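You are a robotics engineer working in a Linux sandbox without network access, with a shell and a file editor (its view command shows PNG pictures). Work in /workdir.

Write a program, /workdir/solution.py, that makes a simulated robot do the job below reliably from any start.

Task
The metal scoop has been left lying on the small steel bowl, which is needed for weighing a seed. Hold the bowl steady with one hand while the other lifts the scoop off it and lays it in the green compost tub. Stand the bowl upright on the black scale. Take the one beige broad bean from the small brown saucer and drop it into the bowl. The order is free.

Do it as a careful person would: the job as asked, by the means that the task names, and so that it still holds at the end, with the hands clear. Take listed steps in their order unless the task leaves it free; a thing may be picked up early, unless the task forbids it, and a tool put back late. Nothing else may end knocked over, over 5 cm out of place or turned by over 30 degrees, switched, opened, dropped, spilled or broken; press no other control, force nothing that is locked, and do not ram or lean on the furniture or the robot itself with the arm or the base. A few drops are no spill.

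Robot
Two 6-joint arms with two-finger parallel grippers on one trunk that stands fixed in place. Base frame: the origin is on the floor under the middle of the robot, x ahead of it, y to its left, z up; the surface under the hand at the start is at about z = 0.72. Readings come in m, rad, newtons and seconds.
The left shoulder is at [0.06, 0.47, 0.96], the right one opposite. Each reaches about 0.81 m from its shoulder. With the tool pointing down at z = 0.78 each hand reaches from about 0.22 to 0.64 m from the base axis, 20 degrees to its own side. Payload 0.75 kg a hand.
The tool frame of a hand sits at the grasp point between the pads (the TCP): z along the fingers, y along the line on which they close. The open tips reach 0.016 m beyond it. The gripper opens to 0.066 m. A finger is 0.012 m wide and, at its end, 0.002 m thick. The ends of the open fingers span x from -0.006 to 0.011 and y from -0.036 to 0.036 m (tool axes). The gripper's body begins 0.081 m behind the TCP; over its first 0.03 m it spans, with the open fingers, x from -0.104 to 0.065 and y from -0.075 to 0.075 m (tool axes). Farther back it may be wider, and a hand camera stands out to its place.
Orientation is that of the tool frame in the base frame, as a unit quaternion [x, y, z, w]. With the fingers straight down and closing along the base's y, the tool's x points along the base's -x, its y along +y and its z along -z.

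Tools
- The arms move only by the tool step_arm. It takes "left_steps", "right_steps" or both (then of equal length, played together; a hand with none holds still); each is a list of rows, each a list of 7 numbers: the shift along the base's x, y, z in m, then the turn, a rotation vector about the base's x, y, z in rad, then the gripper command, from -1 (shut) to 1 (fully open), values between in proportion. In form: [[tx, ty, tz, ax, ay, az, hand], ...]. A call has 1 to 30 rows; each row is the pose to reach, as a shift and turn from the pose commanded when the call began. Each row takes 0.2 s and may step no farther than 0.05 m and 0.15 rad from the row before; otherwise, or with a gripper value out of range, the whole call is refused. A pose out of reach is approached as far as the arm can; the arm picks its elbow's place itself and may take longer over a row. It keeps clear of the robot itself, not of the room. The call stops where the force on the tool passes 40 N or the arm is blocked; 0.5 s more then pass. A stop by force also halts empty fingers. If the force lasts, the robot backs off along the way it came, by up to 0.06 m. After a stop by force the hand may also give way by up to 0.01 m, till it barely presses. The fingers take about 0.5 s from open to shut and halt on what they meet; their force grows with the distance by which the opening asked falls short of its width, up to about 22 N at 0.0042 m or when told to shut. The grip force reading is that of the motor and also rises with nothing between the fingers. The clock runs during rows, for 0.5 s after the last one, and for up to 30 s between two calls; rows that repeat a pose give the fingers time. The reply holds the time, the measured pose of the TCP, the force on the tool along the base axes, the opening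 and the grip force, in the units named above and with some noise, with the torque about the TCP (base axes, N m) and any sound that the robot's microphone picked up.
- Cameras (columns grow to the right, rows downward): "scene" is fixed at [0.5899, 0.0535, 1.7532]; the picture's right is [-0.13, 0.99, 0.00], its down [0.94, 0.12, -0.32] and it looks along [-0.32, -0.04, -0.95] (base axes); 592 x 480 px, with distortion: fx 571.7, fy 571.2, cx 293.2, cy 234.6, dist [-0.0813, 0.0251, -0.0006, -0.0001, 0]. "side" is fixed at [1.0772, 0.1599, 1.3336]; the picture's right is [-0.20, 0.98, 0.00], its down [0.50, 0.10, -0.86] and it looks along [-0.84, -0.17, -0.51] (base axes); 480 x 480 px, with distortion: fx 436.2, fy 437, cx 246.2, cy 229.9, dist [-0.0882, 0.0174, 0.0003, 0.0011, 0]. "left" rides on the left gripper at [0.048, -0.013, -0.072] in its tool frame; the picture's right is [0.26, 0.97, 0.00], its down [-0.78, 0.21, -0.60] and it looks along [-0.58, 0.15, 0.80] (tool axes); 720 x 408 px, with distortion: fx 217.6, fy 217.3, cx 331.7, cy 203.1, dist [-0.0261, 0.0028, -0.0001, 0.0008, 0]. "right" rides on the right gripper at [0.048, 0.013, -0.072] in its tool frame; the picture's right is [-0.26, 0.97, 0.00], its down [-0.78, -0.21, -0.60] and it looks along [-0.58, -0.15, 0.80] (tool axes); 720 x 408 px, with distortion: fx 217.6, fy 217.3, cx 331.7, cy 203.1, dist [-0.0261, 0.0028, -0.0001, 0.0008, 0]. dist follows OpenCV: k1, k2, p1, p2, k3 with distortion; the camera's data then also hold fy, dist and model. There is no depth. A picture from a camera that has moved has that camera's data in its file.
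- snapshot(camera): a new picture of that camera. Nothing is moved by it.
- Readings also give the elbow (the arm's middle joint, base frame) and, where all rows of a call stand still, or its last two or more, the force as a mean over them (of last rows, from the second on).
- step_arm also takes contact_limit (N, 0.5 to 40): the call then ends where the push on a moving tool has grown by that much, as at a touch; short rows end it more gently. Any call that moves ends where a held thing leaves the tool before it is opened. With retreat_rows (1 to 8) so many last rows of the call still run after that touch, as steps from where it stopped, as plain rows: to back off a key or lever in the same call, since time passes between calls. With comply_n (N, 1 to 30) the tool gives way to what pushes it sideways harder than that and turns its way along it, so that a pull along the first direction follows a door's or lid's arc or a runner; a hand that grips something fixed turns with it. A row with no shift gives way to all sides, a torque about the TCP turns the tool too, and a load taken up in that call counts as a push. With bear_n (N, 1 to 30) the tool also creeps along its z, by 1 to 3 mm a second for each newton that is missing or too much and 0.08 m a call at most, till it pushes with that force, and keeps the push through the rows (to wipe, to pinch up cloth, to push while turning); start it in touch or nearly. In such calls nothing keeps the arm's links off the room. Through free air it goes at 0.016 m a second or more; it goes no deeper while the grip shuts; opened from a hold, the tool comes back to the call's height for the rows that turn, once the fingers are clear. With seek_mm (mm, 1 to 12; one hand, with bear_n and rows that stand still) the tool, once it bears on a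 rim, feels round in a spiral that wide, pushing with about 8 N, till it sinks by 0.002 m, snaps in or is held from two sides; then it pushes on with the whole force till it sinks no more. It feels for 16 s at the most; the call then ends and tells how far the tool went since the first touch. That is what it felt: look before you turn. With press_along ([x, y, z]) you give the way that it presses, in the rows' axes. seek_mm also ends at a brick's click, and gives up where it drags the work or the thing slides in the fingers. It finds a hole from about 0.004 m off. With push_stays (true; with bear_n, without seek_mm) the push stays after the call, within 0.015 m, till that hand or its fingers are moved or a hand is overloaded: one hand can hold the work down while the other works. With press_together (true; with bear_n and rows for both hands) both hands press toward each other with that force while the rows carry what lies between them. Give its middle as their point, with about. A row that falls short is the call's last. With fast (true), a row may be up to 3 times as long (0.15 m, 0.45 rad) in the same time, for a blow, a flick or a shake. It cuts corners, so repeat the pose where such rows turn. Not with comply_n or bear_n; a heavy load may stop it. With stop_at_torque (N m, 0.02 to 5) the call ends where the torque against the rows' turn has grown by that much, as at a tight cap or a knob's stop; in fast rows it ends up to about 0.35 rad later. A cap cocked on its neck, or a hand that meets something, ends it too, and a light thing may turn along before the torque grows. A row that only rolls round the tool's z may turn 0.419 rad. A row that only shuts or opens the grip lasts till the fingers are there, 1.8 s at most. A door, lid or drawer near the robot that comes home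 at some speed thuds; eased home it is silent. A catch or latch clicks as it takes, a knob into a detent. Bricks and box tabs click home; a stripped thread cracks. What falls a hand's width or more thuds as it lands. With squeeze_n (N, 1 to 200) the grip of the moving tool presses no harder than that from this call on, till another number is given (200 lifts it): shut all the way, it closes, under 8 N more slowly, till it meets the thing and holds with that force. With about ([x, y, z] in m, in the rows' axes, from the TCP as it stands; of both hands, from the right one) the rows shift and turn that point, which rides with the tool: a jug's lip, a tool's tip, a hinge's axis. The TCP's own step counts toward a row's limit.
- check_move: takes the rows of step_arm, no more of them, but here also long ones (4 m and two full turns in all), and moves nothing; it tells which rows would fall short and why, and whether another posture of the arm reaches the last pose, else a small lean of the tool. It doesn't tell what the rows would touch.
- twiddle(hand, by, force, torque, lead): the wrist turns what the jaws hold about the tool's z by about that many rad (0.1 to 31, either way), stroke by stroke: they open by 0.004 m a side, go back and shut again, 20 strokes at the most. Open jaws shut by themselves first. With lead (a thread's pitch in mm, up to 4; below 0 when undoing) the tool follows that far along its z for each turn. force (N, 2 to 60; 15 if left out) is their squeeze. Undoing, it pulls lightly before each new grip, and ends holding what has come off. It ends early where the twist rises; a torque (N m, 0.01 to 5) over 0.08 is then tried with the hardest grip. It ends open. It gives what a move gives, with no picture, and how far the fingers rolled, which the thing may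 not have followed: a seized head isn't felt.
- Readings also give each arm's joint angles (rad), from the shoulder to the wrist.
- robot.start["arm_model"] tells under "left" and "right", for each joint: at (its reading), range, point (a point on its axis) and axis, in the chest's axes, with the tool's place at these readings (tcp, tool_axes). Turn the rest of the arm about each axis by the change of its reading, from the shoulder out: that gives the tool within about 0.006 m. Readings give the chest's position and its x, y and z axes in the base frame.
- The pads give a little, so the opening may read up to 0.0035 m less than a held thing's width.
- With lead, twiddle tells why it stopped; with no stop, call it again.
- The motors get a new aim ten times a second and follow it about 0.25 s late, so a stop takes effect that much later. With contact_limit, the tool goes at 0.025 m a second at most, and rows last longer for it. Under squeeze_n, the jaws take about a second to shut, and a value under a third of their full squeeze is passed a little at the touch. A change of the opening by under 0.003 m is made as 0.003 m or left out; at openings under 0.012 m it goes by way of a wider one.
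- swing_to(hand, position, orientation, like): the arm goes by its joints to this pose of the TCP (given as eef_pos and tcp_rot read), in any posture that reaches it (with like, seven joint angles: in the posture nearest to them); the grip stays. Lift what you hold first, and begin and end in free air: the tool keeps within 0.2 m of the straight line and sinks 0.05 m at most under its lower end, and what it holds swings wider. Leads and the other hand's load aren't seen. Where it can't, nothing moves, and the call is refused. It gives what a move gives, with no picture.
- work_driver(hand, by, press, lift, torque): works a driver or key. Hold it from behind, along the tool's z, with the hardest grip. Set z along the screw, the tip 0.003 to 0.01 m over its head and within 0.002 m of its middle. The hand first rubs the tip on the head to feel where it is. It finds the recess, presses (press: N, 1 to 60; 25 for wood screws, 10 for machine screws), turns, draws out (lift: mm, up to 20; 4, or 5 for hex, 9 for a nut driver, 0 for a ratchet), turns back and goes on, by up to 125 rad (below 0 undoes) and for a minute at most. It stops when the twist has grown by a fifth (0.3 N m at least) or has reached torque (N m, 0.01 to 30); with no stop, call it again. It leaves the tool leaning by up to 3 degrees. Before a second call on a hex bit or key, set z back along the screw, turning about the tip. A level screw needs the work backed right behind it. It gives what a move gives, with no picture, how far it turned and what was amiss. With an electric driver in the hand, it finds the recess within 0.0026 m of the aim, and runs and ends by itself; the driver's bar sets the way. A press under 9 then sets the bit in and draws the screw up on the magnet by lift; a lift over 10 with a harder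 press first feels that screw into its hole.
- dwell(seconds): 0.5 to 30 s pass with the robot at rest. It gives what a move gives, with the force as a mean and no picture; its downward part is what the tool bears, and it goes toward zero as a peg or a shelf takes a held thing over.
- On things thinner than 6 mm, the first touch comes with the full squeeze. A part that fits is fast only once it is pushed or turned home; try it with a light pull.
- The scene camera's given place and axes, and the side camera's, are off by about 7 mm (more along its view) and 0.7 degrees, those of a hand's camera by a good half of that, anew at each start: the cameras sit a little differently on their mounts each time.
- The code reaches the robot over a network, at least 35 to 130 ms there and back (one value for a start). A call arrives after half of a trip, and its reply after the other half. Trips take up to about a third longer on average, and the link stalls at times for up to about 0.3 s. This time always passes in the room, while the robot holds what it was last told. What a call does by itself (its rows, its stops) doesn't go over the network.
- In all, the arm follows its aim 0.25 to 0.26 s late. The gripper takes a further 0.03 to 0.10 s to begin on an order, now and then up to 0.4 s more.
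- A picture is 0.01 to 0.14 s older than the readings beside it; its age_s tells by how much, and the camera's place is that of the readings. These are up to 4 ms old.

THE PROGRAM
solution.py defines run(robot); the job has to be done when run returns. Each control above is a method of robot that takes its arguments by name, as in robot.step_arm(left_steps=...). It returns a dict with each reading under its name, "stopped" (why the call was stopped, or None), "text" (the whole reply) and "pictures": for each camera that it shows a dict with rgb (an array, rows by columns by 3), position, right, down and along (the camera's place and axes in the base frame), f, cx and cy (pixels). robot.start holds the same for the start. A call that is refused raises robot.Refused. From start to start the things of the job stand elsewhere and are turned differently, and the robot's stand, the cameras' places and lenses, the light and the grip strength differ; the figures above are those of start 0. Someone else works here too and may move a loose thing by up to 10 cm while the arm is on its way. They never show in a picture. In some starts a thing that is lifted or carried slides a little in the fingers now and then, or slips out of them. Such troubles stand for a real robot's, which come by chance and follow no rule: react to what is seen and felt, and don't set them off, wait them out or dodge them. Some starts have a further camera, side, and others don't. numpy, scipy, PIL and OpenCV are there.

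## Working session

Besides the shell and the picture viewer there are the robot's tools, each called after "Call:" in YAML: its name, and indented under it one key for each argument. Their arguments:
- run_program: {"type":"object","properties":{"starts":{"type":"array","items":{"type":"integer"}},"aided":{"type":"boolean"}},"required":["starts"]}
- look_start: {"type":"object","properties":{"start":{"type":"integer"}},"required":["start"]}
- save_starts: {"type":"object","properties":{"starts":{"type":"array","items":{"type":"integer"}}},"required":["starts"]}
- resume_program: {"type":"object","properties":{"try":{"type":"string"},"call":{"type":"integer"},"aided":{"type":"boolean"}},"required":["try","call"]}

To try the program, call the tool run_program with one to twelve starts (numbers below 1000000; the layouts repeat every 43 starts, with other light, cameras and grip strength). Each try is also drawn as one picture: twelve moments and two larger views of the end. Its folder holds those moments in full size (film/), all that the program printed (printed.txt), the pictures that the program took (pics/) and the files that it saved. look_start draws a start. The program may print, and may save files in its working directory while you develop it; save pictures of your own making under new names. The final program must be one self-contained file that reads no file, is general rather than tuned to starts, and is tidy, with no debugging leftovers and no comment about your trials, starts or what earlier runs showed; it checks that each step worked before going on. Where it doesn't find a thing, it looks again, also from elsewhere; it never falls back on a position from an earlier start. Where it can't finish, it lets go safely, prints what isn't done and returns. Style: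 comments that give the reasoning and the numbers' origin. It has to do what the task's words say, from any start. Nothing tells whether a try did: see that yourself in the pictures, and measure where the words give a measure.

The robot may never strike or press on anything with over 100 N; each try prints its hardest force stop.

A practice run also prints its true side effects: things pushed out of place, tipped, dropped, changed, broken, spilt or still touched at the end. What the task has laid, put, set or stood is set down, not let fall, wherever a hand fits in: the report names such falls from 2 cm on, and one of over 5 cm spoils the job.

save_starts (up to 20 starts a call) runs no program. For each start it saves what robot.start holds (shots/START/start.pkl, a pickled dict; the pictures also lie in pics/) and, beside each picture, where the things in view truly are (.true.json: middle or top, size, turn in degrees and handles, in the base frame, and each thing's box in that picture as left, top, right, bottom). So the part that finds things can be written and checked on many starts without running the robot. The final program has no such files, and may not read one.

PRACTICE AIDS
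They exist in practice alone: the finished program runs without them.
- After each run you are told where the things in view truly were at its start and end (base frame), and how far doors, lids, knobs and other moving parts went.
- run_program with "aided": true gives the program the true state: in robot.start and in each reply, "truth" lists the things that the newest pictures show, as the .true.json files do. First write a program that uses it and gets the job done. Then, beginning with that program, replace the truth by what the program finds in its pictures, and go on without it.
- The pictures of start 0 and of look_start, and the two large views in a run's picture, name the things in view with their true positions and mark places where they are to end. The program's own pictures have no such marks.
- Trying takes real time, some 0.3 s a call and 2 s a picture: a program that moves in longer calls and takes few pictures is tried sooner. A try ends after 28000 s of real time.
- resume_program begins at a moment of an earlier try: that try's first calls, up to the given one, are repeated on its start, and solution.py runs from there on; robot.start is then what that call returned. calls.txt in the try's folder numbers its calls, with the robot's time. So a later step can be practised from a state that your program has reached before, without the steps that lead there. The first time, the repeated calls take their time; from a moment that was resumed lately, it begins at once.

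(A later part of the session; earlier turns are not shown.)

Call:
run_program:
  starts: [25]

```text
start 25: the program ran to its end; ended at 92 s after 88 calls; force stops 0; side effects: none; picture: runs/007_start25/film.png
truly, at the start (base frame, m): weighing dish middle [0.455, -0.05, 0.743], turned -90.0 degrees; compost scoop middle [0.455, -0.06, 0.778], turned -89.0 degrees; compost tub middle [0.347, 0.321, 0.765], turned 114.0 degrees; seed scale pan top [0.443, -0.3, 0.738], turned -90.0 degrees; broad bean seed middle [0.33, -0.15, 0.727], turned -90.0 degrees; seed scale middle [0.425, -0.3, 0.729], turned -90.0 degrees; seed scale tare button middle [0.339, -0.355, 0.739], slid to -0.0 (shut 0.0, open 0.002); bean saucer middle [0.33, -0.15, 0.73], turned -90.0 degrees; wire card holder middle [0.687, -0.38, 0.983], turned -90.0 degrees; tansy leaves middle [0.715, -0.191, 0.844], turned to 0.1 degrees (shut 0.0, open 75.0); comfrey leaves middle [0.671, 0.216, 0.861], turned to 0.0 degrees (shut 0.0, open 75.0); tansy leaves middle [0.674, -0.07, 0.842], turned to 0.3 degrees (shut 0.0, open 75.0); comfrey leaves middle [0.666, 0.261, 0.871], turned to 0.2 degrees (shut 0.0, open 75.0); tansy leaves middle [0.716, -0.139, 0.831], turned to 0.0 degrees (shut 0.0, open 75.0); tansy leaves middle [0.69, -0.018, 0.844], turned to -0.0 degrees (shut 0.0, open 75.0); tagetes leaves middle [0.719, -0.489, 0.882], turned to 0.1 degrees (shut 0.0, open 75.0)
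truly, at the end (base frame, m): weighing dish middle [0.455, -0.05, 0.743], turned -90.0 degrees; compost scoop middle [0.455, -0.06, 0.778], turned -89.0 degrees; compost tub middle [0.347, 0.321, 0.765], turned 114.0 degrees; seed scale pan top [0.443, -0.3, 0.738], turned -90.0 degrees; broad bean seed middle [0.33, -0.15, 0.727], turned -90.0 degrees; bean saucer middle [0.33, -0.15, 0.73], turned -90.0 degrees; tansy leaves middle [0.674, -0.07, 0.842], turned to 0.3 degrees (shut 0.0, open 75.0); tansy leaves middle [0.69, -0.018, 0.844], turned to -0.0 degrees (shut 0.0, open 75.0); tansy plant middle [0.688, -0.043, 0.766], turned -93.0 degrees; seed scale middle [0.425, -0.3, 0.729], turned -90.0 degrees; tansy leaves middle [0.716, -0.139, 0.831], turned to 0.0 degrees (shut 0.0, open 75.0); comfrey leaves middle [0.671, 0.216, 0.861], turned to 0.0 degrees (shut 0.0, open 75.0); tansy leaves middle [0.715, -0.191, 0.844], turned to 0.1 degrees (shut 0.0, open 75.0); comfrey leaves middle [0.666, 0.261, 0.871], turned to 0.2 degrees (shut 0.0, open 75.0); tansy plant middle [0.718, -0.169, 0.766], turned -86.0 degrees; comfrey plant middle [0.672, 0.234, 0.769], turned -93.0 degrees
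truly, parts that move: seed scale tare button slides from 0 (shut) to 2 (open) mm: -0 at the start, -0 to -0 on the way, -0 at the end; tansy leaves turns from 0 (shut) to 75 (open) degrees: 0.1 at the start, 0 to 0.1 on the way, 0.1 at the end; comfrey leaves turns from 0 (shut) to 75 (open) degrees: 0 at the start, 0 to 0.2 on the way, 0.2 at the end; tansy leaves turns from 0 (shut) to 75 (open) degrees: 0.3 at the start, -0 to 0.3 on the way, -0 at the end; tagetes leaves turns from 0 (shut) to 75 (open) degrees: 0.1 at the start, 0.1 to 0.1 on the way, 0.1 at the end; comfrey leaves turns from 0 (shut) to 75 (open) degrees: 0.6 at the start, 0 to 0.6 on the way, 0 at the end; comfrey leaves turns from 0 (shut) to 75 (open) degrees: 0.6 at the start, 0.6 to 0.6 on the way, 0.6 at the end
```

```bash
cd /workdir && ls && cat dev/base.py && cat dev/e4.py
```

```text
dev
lst.py
mont.py
pics
runs
shots
solution.py
start0
v
import pickle
import numpy as np
from scipy.spatial.transform import Rotation as Rot
def unit(v):
    v=np.asarray(v,float); return v/np.linalg.norm(v)
def frame(z,xhint):
    z=unit(z); x=unit(np.asarray(xhint,float)-z*np.dot(xhint,z)); return np.column_stack([x,np.cross(z,x),z])
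SH={'left':np.array([.06,.47,.96]),'right':np.array([.06,-.47,.96])}
def wrist_dist(h,p,R): return np.linalg.norm(p-0.2*R[:,2]-SH[h])
def lean(az,tilt):
    """tool z when the hand leans toward azimuth az by tilt (deg)"""
    a,t=np.radians([az,tilt]); return np.array([-np.cos(a)*np.sin(t),-np.sin(a)*np.sin(t),-np.cos(t)])
def hdir(az): return np.array([np.cos(np.radians(az)),np.sin(np.radians(az)),0])
class Bot:
    def __init__(s,robot):
        s.r=robot; s.last=robot.start; s.log=[]
        s.cmd={h:s.pose(h) for h in('left','right')}; s.grip={'left':1.,'right':1.}
    def pose(s,h): return np.array(s.last[h+'_eef_pos']),Rot.from_quat(s.last[h+'_tcp_rot']).as_matrix()
    def rows(s,h,p,R,n,grip):
        p0,R0=s.cmd[h]; rv=Rot.from_matrix(R@R0.T).as_rotvec()
        return [[*map(float,(p-p0)*k/n),*map(float,rv*k/n),grip] for k in range(1,n+1)]
    def move(s,h,p=None,R=None,grip=None,step=0.03,hold=2,**kw):
        p0,R0=s.cmd[h]
        p=p0 if p is None else np.asarray(p,float)
        if R is None: R=R0
        if grip is not None: s.grip[h]=grip
        a=np.linalg.norm(Rot.from_matrix(R@R0.T).as_rotvec())
        n=max(1,int(np.ceil(max(np.linalg.norm(p-p0)/step,a/0.12))))
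        n=min(n,30-hold)
        rows=s.rows(h,p,R,n,s.grip[h]); rows+= [rows[-1]]*hold
        s.last=s.r.step_arm(**{h+'_steps':rows},**kw); s.cmd[h]=(p,R)
        q,Q=s.pose(h)
        print(h,'err mm',np.round((q-p)*1000,1),'deg',np.round(np.degrees(Rot.from_matrix(Q@R.T).as_rotvec()),1),'F',s.last[h+'_force'],'gap',s.last[h+'_finger_gap'],s.last[h+'_gripper_force'],'stop',s.last['stopped'])
        extra=[l for l in s.last['text'].split('\n') if not l.startswith(('left','right','chest','t:'))]
        if extra: print('   ',extra)
        if np.linalg.norm(q-p)>0.015 or s.last['stopped']: s.cmd[h]=(q,Q)
        return s.last
    def snap(s,c,tag=''):
        r=s.r.snapshot(camera=c)
        s.log.append(dict(tag=tag,cam=c,pic=r['pictures'][c],read={k:v for k,v in s.last.items() if k not in('pictures','text')},truth=r.get('truth')))
        return r
    def save(s): pickle.dump(s.log,open('log.pkl','wb'))
def truth(robot):
    return {t['name']:t for t in (robot.start['truth']['things'] if isinstance(robot.start['truth'],dict) else robot.start['truth'])}
def ik(h,p,R):
    """waist, elbow bend, forearm roll, wrist pitch, wrist roll, wrist distance"""
    w=p-0.2*R[:,2]-SH[h]; d=np.linalg.norm(w); psi=np.arctan2(w[1],w[0]); r=np.hypot(w[0],w[1])
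    el=np.arctan2(w[2],r)-np.arccos(np.clip((d*d+.09-.306**2)/(2*d*.3),-1,1))
    f=np.array([np.cos(psi)*np.cos(el),np.sin(psi)*np.cos(el),np.sin(el)]); s=np.array([-np.sin(psi),np.cos(psi),0]); dn=np.cross(s,f)
    z=R[:,2]; pitch=np.arccos(np.clip(z@f,-1,1)); roll=np.arctan2(z@s,z@dn)
    ax=unit(np.cross(f,z)); x0=np.cross(ax,z); tw=np.arctan2(R[:,0]@ax,R[:,0]@x0)
    return d,psi,roll,pitch,tw
def pinch(out,tilt,tlean,xsign,up=np.array([0,0,1.])):
    """out: outward normal of the wall; tool leans outward by tilt, along tangent (up x out) by tlean"""
    t=np.cross(up,out); a,l=np.radians([tilt,tlean]); back=(up*np.cos(a)+out*np.sin(a))*np.cos(l)+t*np.sin(l)
    return frame(-back,t*xsign)
import io,contextlib
def run(robot):
    b=Bot(robot); out=[]
    with contextlib.redirect_stdout(io.StringIO()):
        b.move('left',[0.29,0.33,1.05])
        R=pinch(hdir(180),20,0,1); p=np.array([0.38,0,0.86])
        def mv(q,tag,Q=R,**k):
            b.move('right',q,Q,**k); out.append((tag,np.array(q),Q,*b.pose('right'),b.last['right_joint angles'],b.last['right_force'],b.last['t']))
        mv(p,'start')
        for ax in range(3):
            for d in list(range(2,11,2))+list(range(8,-11,-2))+list(range(-8,1,2)):
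                mv(p+np.eye(3)[ax]*d/1000,f'ax{ax}',hold=1)
        b.last=robot.dwell(seconds=3); out.append(('dwell',p,R,*b.pose('right'),b.last['right_joint angles'],b.last['right_force'],b.last['t']))
        rng=np.random.default_rng(0)
        for k in range(25): mv(p+rng.normal(size=3)*0.012,'rand',hold=1)
    pickle.dump((out,robot.start['arm_model']),open('fr.pkl','wb'))
```

```bash
cd /workdir && cat dev/sfm.py && cat mont.py && ls dev runs shots/0 shots/0/pics && cat shots/0/pics/*scene.true.json | head -100
```

```text
import pickle,sys,cv2,numpy as np
from scipy.spatial.transform import Rotation as Rot
from scipy.optimize import least_squares
from scipy.sparse import lil_matrix
def camR(p):
    M=np.array([p['right'],p['down'],p['along']]); u,_,v=np.linalg.svd(M); return u@v
def K(p): return np.array([[p['f'],0,p['cx']],[0,p.get('fy',p['f']),p['cy']],[0,0,1]])
def norm(p,uv): return cv2.undistortPointsIter(np.asarray(uv,float).reshape(-1,1,2),K(p),np.array(p['dist']),None,None,(3,30,1e-9)).reshape(-1,2)
def proj(p,X,R=None,C=None):
    R=camR(p) if R is None else R; C=p['position'] if C is None else C
    c=(np.asarray(X,float).reshape(-1,3)-C)@R.T; x=c[:,:2]/c[:,2:]; r=(x**2).sum(1,keepdims=True); k=p['dist']
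    xd=x*(1+k[0]*r+k[1]*r*r)+np.c_[2*k[2]*x[:,0]*x[:,1]+k[3]*(r[:,0]+2*x[:,0]**2),k[2]*(r[:,0]+2*x[:,1]**2)+2*k[3]*x[:,0]*x[:,1]]
    return xd*[p['f'],p['fy']]+[p['cx'],p['cy']]
def rays(p,uv,R=None):
    R=camR(p) if R is None else R; n=norm(p,uv); d=np.c_[n,np.ones(len(n))]@R; return d/np.linalg.norm(d,axis=1,keepdims=True)
def rectify(p,z,x0,x1,y0,y1,res,R=None,C=None):
    xs=np.arange(x1,x0,-res); ys=np.arange(y1,y0,-res); X,Y=np.meshgrid(xs,ys,indexing='ij')
    P=np.c_[X.ravel(),Y.ravel(),np.full(X.size,z)]
    R_=camR(p) if R is None else R; C_=p['position'] if C is None else C
    c=(P-C_)@R_.T
    uv=proj(p,P,R,C); uv[(c[:,2]<0.3*np.linalg.norm(c,axis=1))]=-100
    uv=uv.reshape(*X.shape,2).astype(np.float32)
    return cv2.remap(p['rgb'],uv[...,0],uv[...,1],cv2.INTER_CUBIC),uv
def ba(pics,masks):
    sift=cv2.SIFT_create(contrastThreshold=0.012); F=[]
    for p,m in zip(pics,masks):
        g=cv2.cvtColor(p['rgb'],cv2.COLOR_RGB2GRAY); k,d=sift.detectAndCompute(g,m); uv=np.array([q.pt for q in k])-0.25
        im,UV=rectify(p,0.72,0.15,0.65,-0.45,0.45,0.001)
        mm=cv2.erode(cv2.remap(m,UV[...,0],UV[...,1],cv2.INTER_NEAREST),np.ones((7,7)))
        k2,d2=sift.detectAndCompute(cv2.cvtColor(im,cv2.COLOR_RGB2GRAY),mm)
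        q=np.array([q.pt for q in k2],np.float32)-0.25
        uv2=cv2.remap(UV,q[:,:1],q[:,1:],cv2.INTER_LINEAR)[:,0]
        d=np.vstack([d,d2]); d=np.sqrt(d/d.sum(1,keepdims=True))
        F.append((np.vstack([uv,uv2]),d))
    M=[]
    for i in range(len(pics)):
        for j in range(i):
            m=cv2.BFMatcher().knnMatch(F[i][1],F[j][1],k=2); m=[a for a,b in m if a.distance<0.72*b.distance]
            if len(m)<12: continue
            a=F[i][0][[q.queryIdx for q in m]]; b=F[j][0][[q.trainIdx for q in m]]
            na,nb=norm(pics[i],a),norm(pics[j],b)
            E,inl=cv2.findEssentialMat(na,nb,np.eye(3),cv2.RANSAC,0.999,1/217)
            inl=inl.ravel()>0
            if inl.sum()<12: continue
            k=np.nonzero(inl)[0]; k=np.random.permutation(k)[:150]
            M.append((i,j,np.c_[na[k],np.ones(len(k))],np.c_[nb[k],np.ones(len(k))]))
    return M
if __name__=='__main__':
    L=pickle.load(open(sys.argv[1],'rb')); L=[l for l in L if l['cam'] in('left','right')]
    pics=[l['pic'] for l in L]; masks=[]
    for l in L:
        st=np.max([cv2.cvtColor(q['pic']['rgb'],cv2.COLOR_RGB2GRAY) for q in L if q['cam']==l['cam']],0)
        masks.append(cv2.erode(((st>70)*255).astype(np.uint8),np.ones((9,9))))
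    M=ba(pics,masks); print([(i,j,len(a)) for i,j,a,b in M])
    pickle.dump((pics,M),open('v/m.pkl','wb'))
import sys,cv2,numpy as np
def mont(ims,cols,out,labels=None):
    h=max(i.shape[0] for i in ims);w=max(i.shape[1] for i in ims)
    rows=(len(ims)+cols-1)//cols
    M=np.zeros((rows*h,cols*w,3),np.uint8)
    for k,i in enumerate(ims):
        i=i.copy()
        if labels: cv2.putText(i,str(labels[k]),(4,16),0,0.55,(0,255,255),1)
        M[k//cols*h:k//cols*h+i.shape[0],k%cols*w:k%cols*w+i.shape[1]]=i
    cv2.imwrite(out,M)
dev:
ba2.py
ba3.py
ba4.py
base.py
e1.py
e2.py
e3.py
e4.py
sfm.py

runs:
003_start0
004_start2
005_start7
006_start1
006_start11
006_start12
006_start18
006_start20
006_start25
006_start27
006_start28
006_start29
006_start4
007_start25

shots/0:
pics
start.pkl

shots/0/pics:
000_left.json
000_left.png
000_left.true.json
000_right.json
000_right.png
000_right.true.json
000_scene.json
000_scene.png
000_scene.true.json
000_side.json
000_side.png
000_side.true.json
{"time_s": 0.0, "things": [{"name": "weighing dish", "centre": [0.455, 0.0, 0.743], "size": [0.11, 0.107, 0.046], "yaw": -90.0, "tilt": 0, "foot_top_z": [0.72, 0.766], "box": [235, 300, 291, 364]}, {"name": "compost scoop", "centre": [0.455, -0.009, 0.778], "size": [0.219, 0.075, 0.041], "yaw": -89.0, "tilt": 9, "foot_top_z": [0.74, 0.816], "handles": [[0.457, -0.075, 0.773]], "box": [199, 307, 326, 355]}, {"name": "compost tub", "centre": [0.35, 0.289, 0.765], "size": [0.24, 0.18, 0.09], "yaw": -176.0, "tilt": 0, "foot_top_z": [0.72, 0.81], "box": [387, 216, 503, 367]}, {"name": "seed scale pan", "top": [0.443, -0.25, 0.738], "size": [0.146, 0.14], "yaw": -90.0}, {"name": "broad bean seed", "centre": [0.33, -0.1, 0.727], "size": [0.024, 0.015, 0.007], "yaw": -90.0, "tilt": 0, "foot_top_z":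 [0.724, 0.731], "box": [218, 256, 231, 264]}, {"name": "bean saucer", "centre": [0.33, -0.1, 0.73], "size": [0.1, 0.098, 0.021], "yaw": -90.0, "tilt": 0, "foot_top_z": [0.72, 0.741], "box": [196, 233, 250, 286]}, {"name": "comfrey leaves", "centre": [0.671, 0.266, 0.861], "moves": "turns", "axis": [0.0, -1.0, 0.0], "pivot": [0.672, 0.284, 0.802], "now": 0.0, "shut_open": [0.0, 75.0], "box": [393, 476, 442, 486]}, {"name": "comfrey leaves", "centre": [0.666, 0.311, 0.871], "moves": "turns", "axis": [0.0, -1.0, 0.0], "pivot": [0.672, 0.284, 0.802], "now": 0.2, "shut_open": [0.0, 75.0], "box": [425, 457, 524, 486]}, {"name": "seed scale", "centre": [0.425, -0.25, 0.729], "size": [0.17, 0.22, 0.018], "yaw": -90.0, "tilt": 0, "foot_top_z": [0.72, 0.738], "box": [75, 236, 190, 365]}, {"name": "seed scale tare button", "centre": [0.339, -0.305, 0.739], "handles": [[0.339, -0.305, 0.741]], "moves": "slides", "axis": [0.0, 0.0, -1.0], "now": -0.0, "shut_open": [0.0, 0.002], "box": [109, 244, 118, 254]}, {"name": "comfrey leaves", "centre": [0.657, 0.41, 0.88], "moves": "turns", "axis": [0.0, -1.0, 0.0], "pivot": [0.68, 0.402, 0.802], "now": 0.6, "shut_open": [0.0, 75.0], "box": [503, 432, 548, 484]}, {"name": "tansy leaves", "centre": [0.69, 0.032, 0.844], "moves": "turns", "axis": [0.0, -1.0, 0.0], "pivot": [0.688, 0.007, 0.795], "now": -0.0, "shut_open": [0.0, 75.0], "box": [243, 439, 293, 487]}, {"name": "comfrey plant", "centre": [0.672, 0.284, 0.769], "size": [0.086, 0.086, 0.085], "yaw": -93.0, "tilt": 0, "foot_top_z": [0.727, 0.812], "box": [397, 455, 459, 486]}, {"name": "comfrey leaves", "centre": [0.691, 0.385, 0.872], "moves": "turns", "axis": [0.0, -1.0, 0.0], "pivot": [0.68, 0.402, 0.802], "now": -0.3, "shut_open": [0.0, 75.0]}, {"name": "tansy leaves", "centre": [0.675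, -0.02, 0.842], "moves": "turns", "axis": [0.0, -1.0, 0.0], "pivot": [0.688, 0.007, 0.795], "now": 0.3, "shut_open": [0.0, 75.0], "box": [200, 420, 259, 487]}, {"name": "wire card holder", "centre": [0.687, -0.33, 0.983], "size": [0.09, 0.207, 0.384], "yaw": -90.0, "tilt": 0, "foot_top_z": [0.791, 1.175], "box": [-13, 373, 36, 438]}]}
```

```bash
cd /workdir && cat > dev/fr.py <<'E'
import pickle,numpy as np
from scipy.spatial.transform import Rotation as Rot
np.set_printoptions(precision=1,suppress=True,linewidth=200)
out,am=pickle.load(open('runs/007_start25/fr.pkl','rb'))
print(am['right'])
for tag,p,R,q,Q,j,f,t in out:
    print(tag,(p-out[0][1])*1000,(q-p)*1000,np.degrees(Rot.from_matrix(Q@R.T).as_rotvec()),(np.array(j)-out[0][5])*1000,f)
E
python dev/fr.py
```

```text
{'at': [0.55152, 0.10838, 0.0, 1.69489, 0.00279, 1.34879, 0.54995], 'range': [[-3.05433, 3.05433], [-1.81514, 1.22173], [0.0, 0.0], [0.03491, 3.10669], [-3.05433, 3.05433], [-1.8326, 2.19911], [-3.05433, 3.05433]], 'point': [[0.06, -0.47, -0.0481], [0.06, -0.47, 0.0], [0.06, -0.47, 0.0], [0.1381, -0.422, 0.2918], [0.3038, -0.32, 0.2457], [0.3867, -0.269, 0.2227], [0.3856, -0.2693, 0.1179]], 'axis': [[0.0, 0.0, 1.0], [-0.5241, 0.8517, 0.0], [0.0, 0.0, 0.0], [-0.5241, 0.8517, 0.0], [0.8288, 0.51, -0.2304], [-0.5235, 0.852, 0.0027], [-0.0104, -0.0032, -0.9999]], 'slides': [False, False, False, False, False, False, False], 'tcp': [0.3847, -0.2696, 0.0229], 'tool_axes': [[-1.0, -0.0002, 0.0096], [-0.0002, 1.0, -0.0032], [-0.0096, -0.0032, -0.9999]]}
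start [0. 0. 0.] [ 0.6 -5.2 -0.8] [-0.1  1.4 -0.1] [0. 0. 0. 0. 0. 0. 0.] [-9.7, -18.4, 2.0]
ax0 [2. 0. 0.] [-0.2 -3.1 -0.6] [0.1 1.3 0.1] [  0.   5.   0. -11.   0.   0.  -5.] [-10.9, -18.4, 0.8]
ax0 [4. 0. 0.] [-1.7 -2.3 -1. ] [0.1 1.3 0.2] [  0.   9.   0. -16.   0.   0.  -7.] [-11.4, -20.0, 1.3]
ax0 [6. 0. 0.] [-2.9 -1.8 -1.6] [0.  1.2 0.3] [ -1.  12.   0. -19.   0.   0.  -9.] [-10.1, -18.5, 0.7]
ax0 [8. 0. 0.] [-2.8 -0.9 -1.1] [0.2 1.1 0.5] [ -3.  16.   0. -28.   0.  -2. -14.] [-11.3, -20.2, -0.8]
ax0 [10.  0.  0.] [-3.4 -2.  -1. ] [0.2 1.  0.4] [ -7.  16.   0. -28.   0.  -2. -16.] [-11.7, -20.2, 0.0]
ax0 [8. 0. 0.] [-1.4 -1.9 -1. ] [0.2 1.  0.4] [ -7.  16.   0. -28.   0.   0. -16.] [0.3, -1.8, 2.7]
ax0 [6. 0. 0.] [ 0.6 -1.8 -1. ] [0.2 1.  0.3] [ -7.  16.   0. -28.   0.   0. -16.] [2.2, 3.2, 3.2]
ax0 [4. 0. 0.] [ 1.3 -2.8 -3. ] [-0.   1.3  0.2] [ -5.  17.   0. -23.   0.   0. -12.] [5.2, 7.2, 3.0]
ax0 [2. 0. 0.] [ 1.8 -3.1 -4.2] [-0.2  1.4  0.2] [ -3.  17.   0. -19.   0.   0.  -9.] [4.9, 8.3, 2.8]
ax0 [0. 0. 0.] [ 1.1 -2.6 -5.5] [-0.3  1.5  0.2] [  2.  17.   0. -14.  -2.   0.  -5.] [5.9, 9.8, 2.5]
ax0 [-2.  0.  0.] [ 1.  -2.1 -6.8] [-0.4  1.5  0.2] [  6.  17.   0. -11.  -2.  -2.   0.] [6.7, 10.2, 3.2]
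ax0 [-4.  0.  0.] [ -0.1  -3.7 -10.7] [-0.8  1.7  0.2] [ 9. 17.  0.  2. -3. -5.  5.] [7.7, 13.5, 1.1]
ax0 [-6.  0.  0.] [  0.5  -3.1 -11.6] [-0.9  1.8  0.2] [13. 17.  0.  3. -3. -5. 10.] [6.8, 11.9, 0.0]
ax0 [-8.  0.  0.] [  0.7  -4.1 -13.9] [-1.1  1.9  0.2] [14. 17.  0. 12. -5. -7. 14.] [8.7, 15.6, 0.9]
ax0 [-10.   0.   0.] [  0.4  -4.8 -16.1] [-1.3  2.   0.2] [18. 17.  0. 19. -5. -9. 17.] [7.7, 13.7, -3.2]
ax0 [-8.  0.  0.] [-1.  -1.5 -6.1] [-0.6  0.2 -0. ] [ 28.   2.   0.  19. -35. -12.  42.] [12.1, 21.6, -4.3]
ax0 [-6.  0.  0.] [-3.  -1.6 -6.1] [-0.7  0.2 -0. ] [ 28.   2.   0.  21. -35. -12.  42.] [2.8, 7.4, -4.5]
ax0 [-4.  0.  0.] [-4.6 -1.1 -5.3] [-0.6  0.   0.1] [ 28.   2.   0.  17. -35. -12.  40.] [-1.3, -1.5, -6.6]
ax0 [-2.  0.  0.] [-4.8  0.2 -3.1] [-0.3 -0.1  0.2] [ 27.   2.   0.  12. -35. -12.  37.] [-3.6, -4.1, -6.2]
ax0 [0. 0. 0.] [-3.9 -0.1 -1.2] [-0.1 -0.2  0.3] [ 21.   2.   0.   5. -35. -12.  30.] [-3.8, -6.2, -6.3]
ax1 [0. 2. 0.] [-1.9  1.2  4.4] [ 0.4 -0.6  0.2] [ 21.   2.   0. -12. -35.  -5.  30.] [-5.4, -12.5, -4.4]
ax1 [0. 4. 0.] [-0.9  1.6  9.2] [ 0.9 -0.8  0.1] [ 21.   0.   0. -26. -33.   2.  30.] [-8.1, -15.3, -2.7]
ax1 [0. 6. 0.] [-0.8 -0.2  9.7] [ 0.9 -0.8 -0. ] [ 21.   0.   0. -28. -33.   2.  30.] [-8.2, -16.4, -1.3]
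ax1 [0. 8. 0.] [ 0.5  0.9 15.2] [ 1.4 -1.1 -0.1] [ 21.   0.   0. -45. -33.  10.  30.] [-11.1, -20.7, -0.2]
ax1 [ 0. 10.  0.] [0.1 0.1 0.9] [ 0.1 -0.1  0.1] [ 21.  40.   0. -73. -24.  24.  17.] [-10.7, -21.4, -0.1]
ax1 [0. 8. 0.] [0.1 2.2 0.9] [ 0.1 -0.1  0.1] [ 21.  40.   0. -75. -24.  24.  17.] [0.1, 0.6, 3.0]
ax1 [0. 6. 0.] [-1.   1.9 -2.8] [-0.3  0.2  0.2] [ 21.  40.   0. -65. -24.  22.  17.] [5.9, 10.5, 2.7]
ax1 [0. 4. 0.] [-2.4  1.9 -7.6] [-0.7  0.4  0.3] [ 21.  42.   0. -49. -24.  15.  17.] [7.4, 13.1, 1.8]
ax1 [0. 2. 0.] [ -3.5   1.2 -12.2] [-1.1  0.7  0.4] [ 21.  42.   0. -35. -24.   7.  17.] [7.6, 18.0, -0.4]
ax1 [0. 0. 0.] [ -4.3   1.1 -15.5] [-1.4  1.   0.5] [ 20.  42.   0. -24. -24.   3.  17.] [9.4, 19.2, -1.3]
ax1 [ 0. -2.  0.] [ 0.7 -0.3 -5.6] [-0.6  0.5 -0. ] [  9.  17.   0. -11. -24.  -2.  16.] [9.2, 20.8, -4.6]
ax1 [ 0. -4.  0.] [ 0.2 -0.7 -6.8] [-0.7  0.6  0. ] [  7.  10.   0.   3. -24.  -9.  16.] [11.5, 24.1, -3.1]
ax1 [ 0. -6.  0.] [-0.2 -0.2 -6.3] [-0.7  0.6  0. ] [  7.   5.   0.  14. -23. -12.  16.] [12.3, 24.0, -3.7]
ax1 [ 0. -8.  0.] [-0.8  0.5 -6.3] [-0.7  0.6  0. ] [  6.   0.   0.  23. -24. -18.  16.] [11.7, 23.7, -3.5]
ax1 [  0. -10.   0.] [-0.6  0.  -5.9] [-0.7  0.6  0. ] [  4.  -9.   0.  38. -24. -25.  16.] [12.2, 23.1, -3.6]
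ax1 [ 0. -8.  0.] [-0.6 -2.  -5.9] [-0.7  0.6  0. ] [  4.  -9.   0.  38. -24. -25.  16.] [6.8, 14.3, -5.2]
ax1 [ 0. -6.  0.] [ 0.  -3.5 -5. ] [-0.5  0.5  0.1] [  4.  -9.   0.  37. -24. -25.  16.] [-1.5, -3.2, -6.8]
ax1 [ 0. -4.  0.] [ 1.1 -3.2 -1.5] [-0.2  0.3  0.1] [  4.  -9.   0.  24. -24. -19.  16.] [-2.5, -5.3, -5.5]
ax1 [ 0. -2.  0.] [ 2.1 -3.1  2.1] [ 0.1  0.  -0.1] [  4. -10.   0.  14. -24. -16.  16.] [-2.2, -7.2, -5.3]
ax1 [0. 0. 0.] [ 2.3 -3.   6.2] [ 0.4 -0.1 -0.1] [  6. -10.   0.   2. -24.  -7.  16.] [-6.2, -13.2, -3.7]
ax2 [0. 0. 2.] [ 2.2 -3.3  4.2] [ 0.3 -0.1 -0.1] [  6. -10.   0.   2. -24.  -5.  16.] [-5.4, -10.2, -4.2]
ax2 [0. 0. 4.] [ 2.7 -2.6  4.3] [ 0.4 -0.2 -0.3] [  6. -10.   0.  -5. -24.   0.  16.] [-5.4, -12.7, -3.6]
ax2 [0. 0. 6.] [ 2.4 -2.2  3.6] [ 0.4 -0.2 -0.3] [  7. -10.   0.  -9. -24.   3.  16.] [-5.2, -11.1, -4.3]
ax2 [0. 0. 8.] [ 2.3 -2.7  1.8] [ 0.1 -0.1 -0.3] [  7. -10.   0. -11. -24.   8.  16.] [-4.6, -7.7, -4.4]
ax2 [ 0.  0. 10.] [ 2.7 -2.3  2.1] [ 0.1 -0.1 -0.3] [  7. -10.   0. -18. -23.  15.  12.] [-4.6, -10.2, -5.2]
ax2 [0. 0. 8.] [ 2.9 -2.1  4.5] [ 0.1 -0.1 -0.3] [  7. -10.   0. -19. -23.  15.  12.] [-4.3, -10.3, -3.0]
ax2 [0. 0. 6.] [ 2.6 -1.9  6.4] [ 0.2 -0.  -0.2] [  7. -10.   0. -19. -23.  15.  12.] [-1.1, -3.4, -1.7]
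ax2 [0. 0. 4.] [ 2.9 -1.   8.4] [ 0.4 -0.2 -0.3] [  7. -10.   0. -19. -24.  12.  12.] [-2.4, -3.9, 1.1]
ax2 [0. 0. 2.] [ 3.1 -0.1 10.5] [ 0.7 -0.3 -0. ] [  7. -10.   0. -19. -24.   7.  12.] [-0.3, -1.6, 1.6]
ax2 [0. 0. 0.] [ 3.5  1.2 12.8] [ 1.  -0.4 -0.2] [  7. -10.   0. -19. -24.   2.  16.] [3.0, 6.0, 3.5]
ax2 [ 0.  0. -2.] [ 3.2  1.2 13.5] [ 1.1 -0.4 -0.1] [  9. -10.   0. -16. -24.  -4.  19.] [3.2, 6.7, 4.6]
ax2 [ 0.  0. -4.] [ 3.3  1.5 15.5] [ 1.2 -0.5 -0.2] [  9. -10.   0. -16. -24.  -5.  19.] [-0.5, -1.6, 3.5]
ax2 [ 0.  0. -6.] [ 1.6 -0.2  4. ] [ 0.8 -0.5 -0.3] [ 11.   4.   0.   7. -35. -32.  37.] [2.6, 2.3, 5.4]
ax2 [ 0.  0. -8.] [1.3 0.  4.3] [ 0.8 -0.5 -0.3] [ 11.   5.   0.   9. -35. -35.  38.] [2.6, 2.9, 6.6]
ax2 [  0.   0. -10.] [ 1.5 -0.4  5.2] [ 0.8 -0.5 -0.3] [ 11.   7.   0.  10. -35. -39.  40.] [2.1, 3.2, 5.5]
ax2 [ 0.  0. -8.] [ 0.9 -1.5  1.4] [ 0.5 -0.4 -0.2] [ 11.   7.   0.  16. -35. -37.  40.] [3.7, 5.4, 3.4]
ax2 [ 0.  0. -6.] [ 0.5 -1.8 -1. ] [ 0.4 -0.3 -0.1] [ 11.   7.   0.  17. -35. -37.  37.] [1.8, 0.1, 3.4]
ax2 [ 0.  0. -4.] [ 0.2 -2.9 -3.4] [-0.  -0.2  0. ] [ 11.   7.   0.  17. -35. -33.  31.] [-7.5, -15.5, -0.8]
ax2 [ 0.  0. -2.] [ 0.4 -2.7 -3.9] [-0.1 -0.1 -0.2] [ 11.   7.   0.  14. -33. -26.  31.] [-7.9, -16.5, -1.9]
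ax2 [0. 0. 0.] [ 0.3 -2.8 -4.6] [-0.1 -0.1 -0.2] [ 11.   5.   0.   9. -33. -19.  30.] [-8.1, -16.7, -1.5]
dwell [0. 0. 0.] [ 0.3 -2.8 -4.6] [-0.1 -0.1 -0.2] [ 11.   5.   0.   9. -33. -19.  30.] [-8.5, -16.3, -2.0]
rand [ 1.5 -1.6  7.7] [ -2.5  -3.  -12.3] [-0.8  0.3  0. ] [ 11.   5.   0.   7. -30.  -7.  21.] [-4.4, -8.4, -5.0]
rand [ 1.3 -6.4  4.3] [ -4.3  -2.5 -17.6] [-1.4  0.7  0.2] [ 11.   7.   0.  33. -30. -21.  21.] [9.7, 20.7, -3.0]
rand [15.6 11.4 -8.4] [-0.2  2.9 19.3] [ 1.5 -0.9 -0.1] [   2.   56.    0. -134.  -21.   35.   -3.] [-12.7, -21.1, -0.5]
rand [-15.2  -7.5   0.5] [  3.4  -6.4 -21.1] [-1.7  1.  -0.4] [ 20.  -5.   0.  84. -33. -44.  51.] [12.2, 21.4, -3.9]
rand [-27.9  -2.6 -15. ] [-0.2  1.8 -1.5] [-0.2 -0.   0.1] [ 61. -17.   0.  96. -51. -63. 101.] [10.8, 22.0, -5.3]
rand [-8.8 -6.5 -3.8] [-3.7  1.9 -4.9] [-0.2 -0.1  0.4] [ 30. -19.   0.  71. -42. -51.  56.] [-1.0, -1.6, -8.6]
rand [ 4.9 12.5 -1.5] [-1.3  5.2 17.5] [ 1.9 -1.2  0.3] [  23.   30.    0. -101.  -26.   24.   16.] [-11.4, -21.2, -1.1]
rand [16.4 -8.   4.2] [-0.9  1.7 -7.2] [-0.8  0.5 -0.1] [-19.  31.   0. -47. -17.  15. -17.] [5.5, 12.3, 2.3]
rand [10.8  1.1 -8.9] [ 1.8 -3.2  2.8] [-0.5  0.4 -0.3] [-10.  40.   0. -52. -17.   8.  -7.] [-9.9, -19.3, 2.2]
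rand [-11.1  -5.5   2.6] [  1.8  -3.6 -18.3] [-2.1  1.3 -0.3] [ 20.  10.   0.  33. -26.  -5.  33.] [13.0, 22.3, -5.2]
rand [-12.1  -2.5  -1.9] [ 0.1  0.6 -0.8] [-0.5 -0.   0.1] [ 34. -12.   0.  35. -38. -16.  49.] [8.1, 13.7, -5.3]
rand [6.5 2.6 4.3] [-1.5  3.5 18.3] [ 1.7 -1.2  0.5] [ 11. -14.   0. -44. -26.   8.   7.] [-9.8, -18.6, -2.1]
rand [-7.8 -1.6  9.4] [ 3.1 -1.2 -4.3] [-0.2  0.2 -0.2] [ 20. -12.   0.   9. -26.   3.  28.] [1.8, 1.4, -1.2]
rand [ 17.9 -15.1  18.2] [ -2.8  -1.8 -11.9] [-1.   0.8 -0.1] [-28. -14.   0.   3. -14.  10. -30.] [-5.8, -8.1, -5.9]
rand [16.2  9.4  3.2] [ 2.2 -1.3  3. ] [ 0.1  0.  -0.1] [ -10.   65.    0. -140.  -12.   54.  -24.] [-11.7, -22.7, -0.6]
rand [-3.8 17.5 23.5] [ 3.  -1.2 -9.2] [-1.   0.6 -0.2] [  28.   65.    0. -168.  -12.  115.   -3.] [-5.5, -12.0, -4.2]
rand [21.6 15.8  4.3] [-1.4 -0.5  2.2] [-0.1  0.1 -0.3] [  -7.  103.    0. -211.   -7.   96.  -33.] [-12.3, -20.6, 1.0]
rand [-14.5  -0.1   7.9] [  0.6  -3.1 -19.3] [-1.8  1.2 -0.4] [ 32.  14.   0.  12. -24.  10.  44.] [12.7, 22.8, -2.8]
rand [-15.5   4.7   5.2] [-1.1 -1.7 -4.7] [-0.7  0.1  0.1] [ 46.  -5.   0.  10. -35.   8.  52.] [1.4, 1.1, -7.6]
rand [  8.4 -14.2  -7.9] [-2.   1.5 -0.1] [ 0.2 -0.2  0. ] [ -8. -14.   0.  58. -35. -58.  19.] [12.1, 23.1, -4.0]
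rand [ -5.2 -14.   20.9] [ 2.1  0.4 -2.3] [-0.1 -0.3 -0. ] [  7. -65.   0.  59. -33.  -4.  19.] [4.0, 7.5, -7.7]
rand [-6.   3.9 -3.1] [ 1.5  2.2 21.1] [ 1.9 -1.1  0.2] [ 27. -26.   0.  -7. -33.  -7.  37.] [-8.8, -19.4, 0.7]
rand [19.  15.8  7.6] [-1.9  1.9 -2.3] [ 0.2 -0.2 -0.1] [   2.  100.    0. -203.  -14.   82.  -23.] [-13.1, -22.8, -1.0]
rand [-26.4   0.6   8.2] [ -0.1  -1.8 -22.4] [-2.   0.9 -0.3] [ 56.   5.   0.  40. -35.   2.  75.] [11.1, 23.2, -4.5]
rand [12.  -7.4 21.9] [-2.   1.7 -4.1] [-0.1  0.4  0.4] [-12. -12.   0. -38.  -7.  35. -31.] [3.0, 6.6, -7.5]
```

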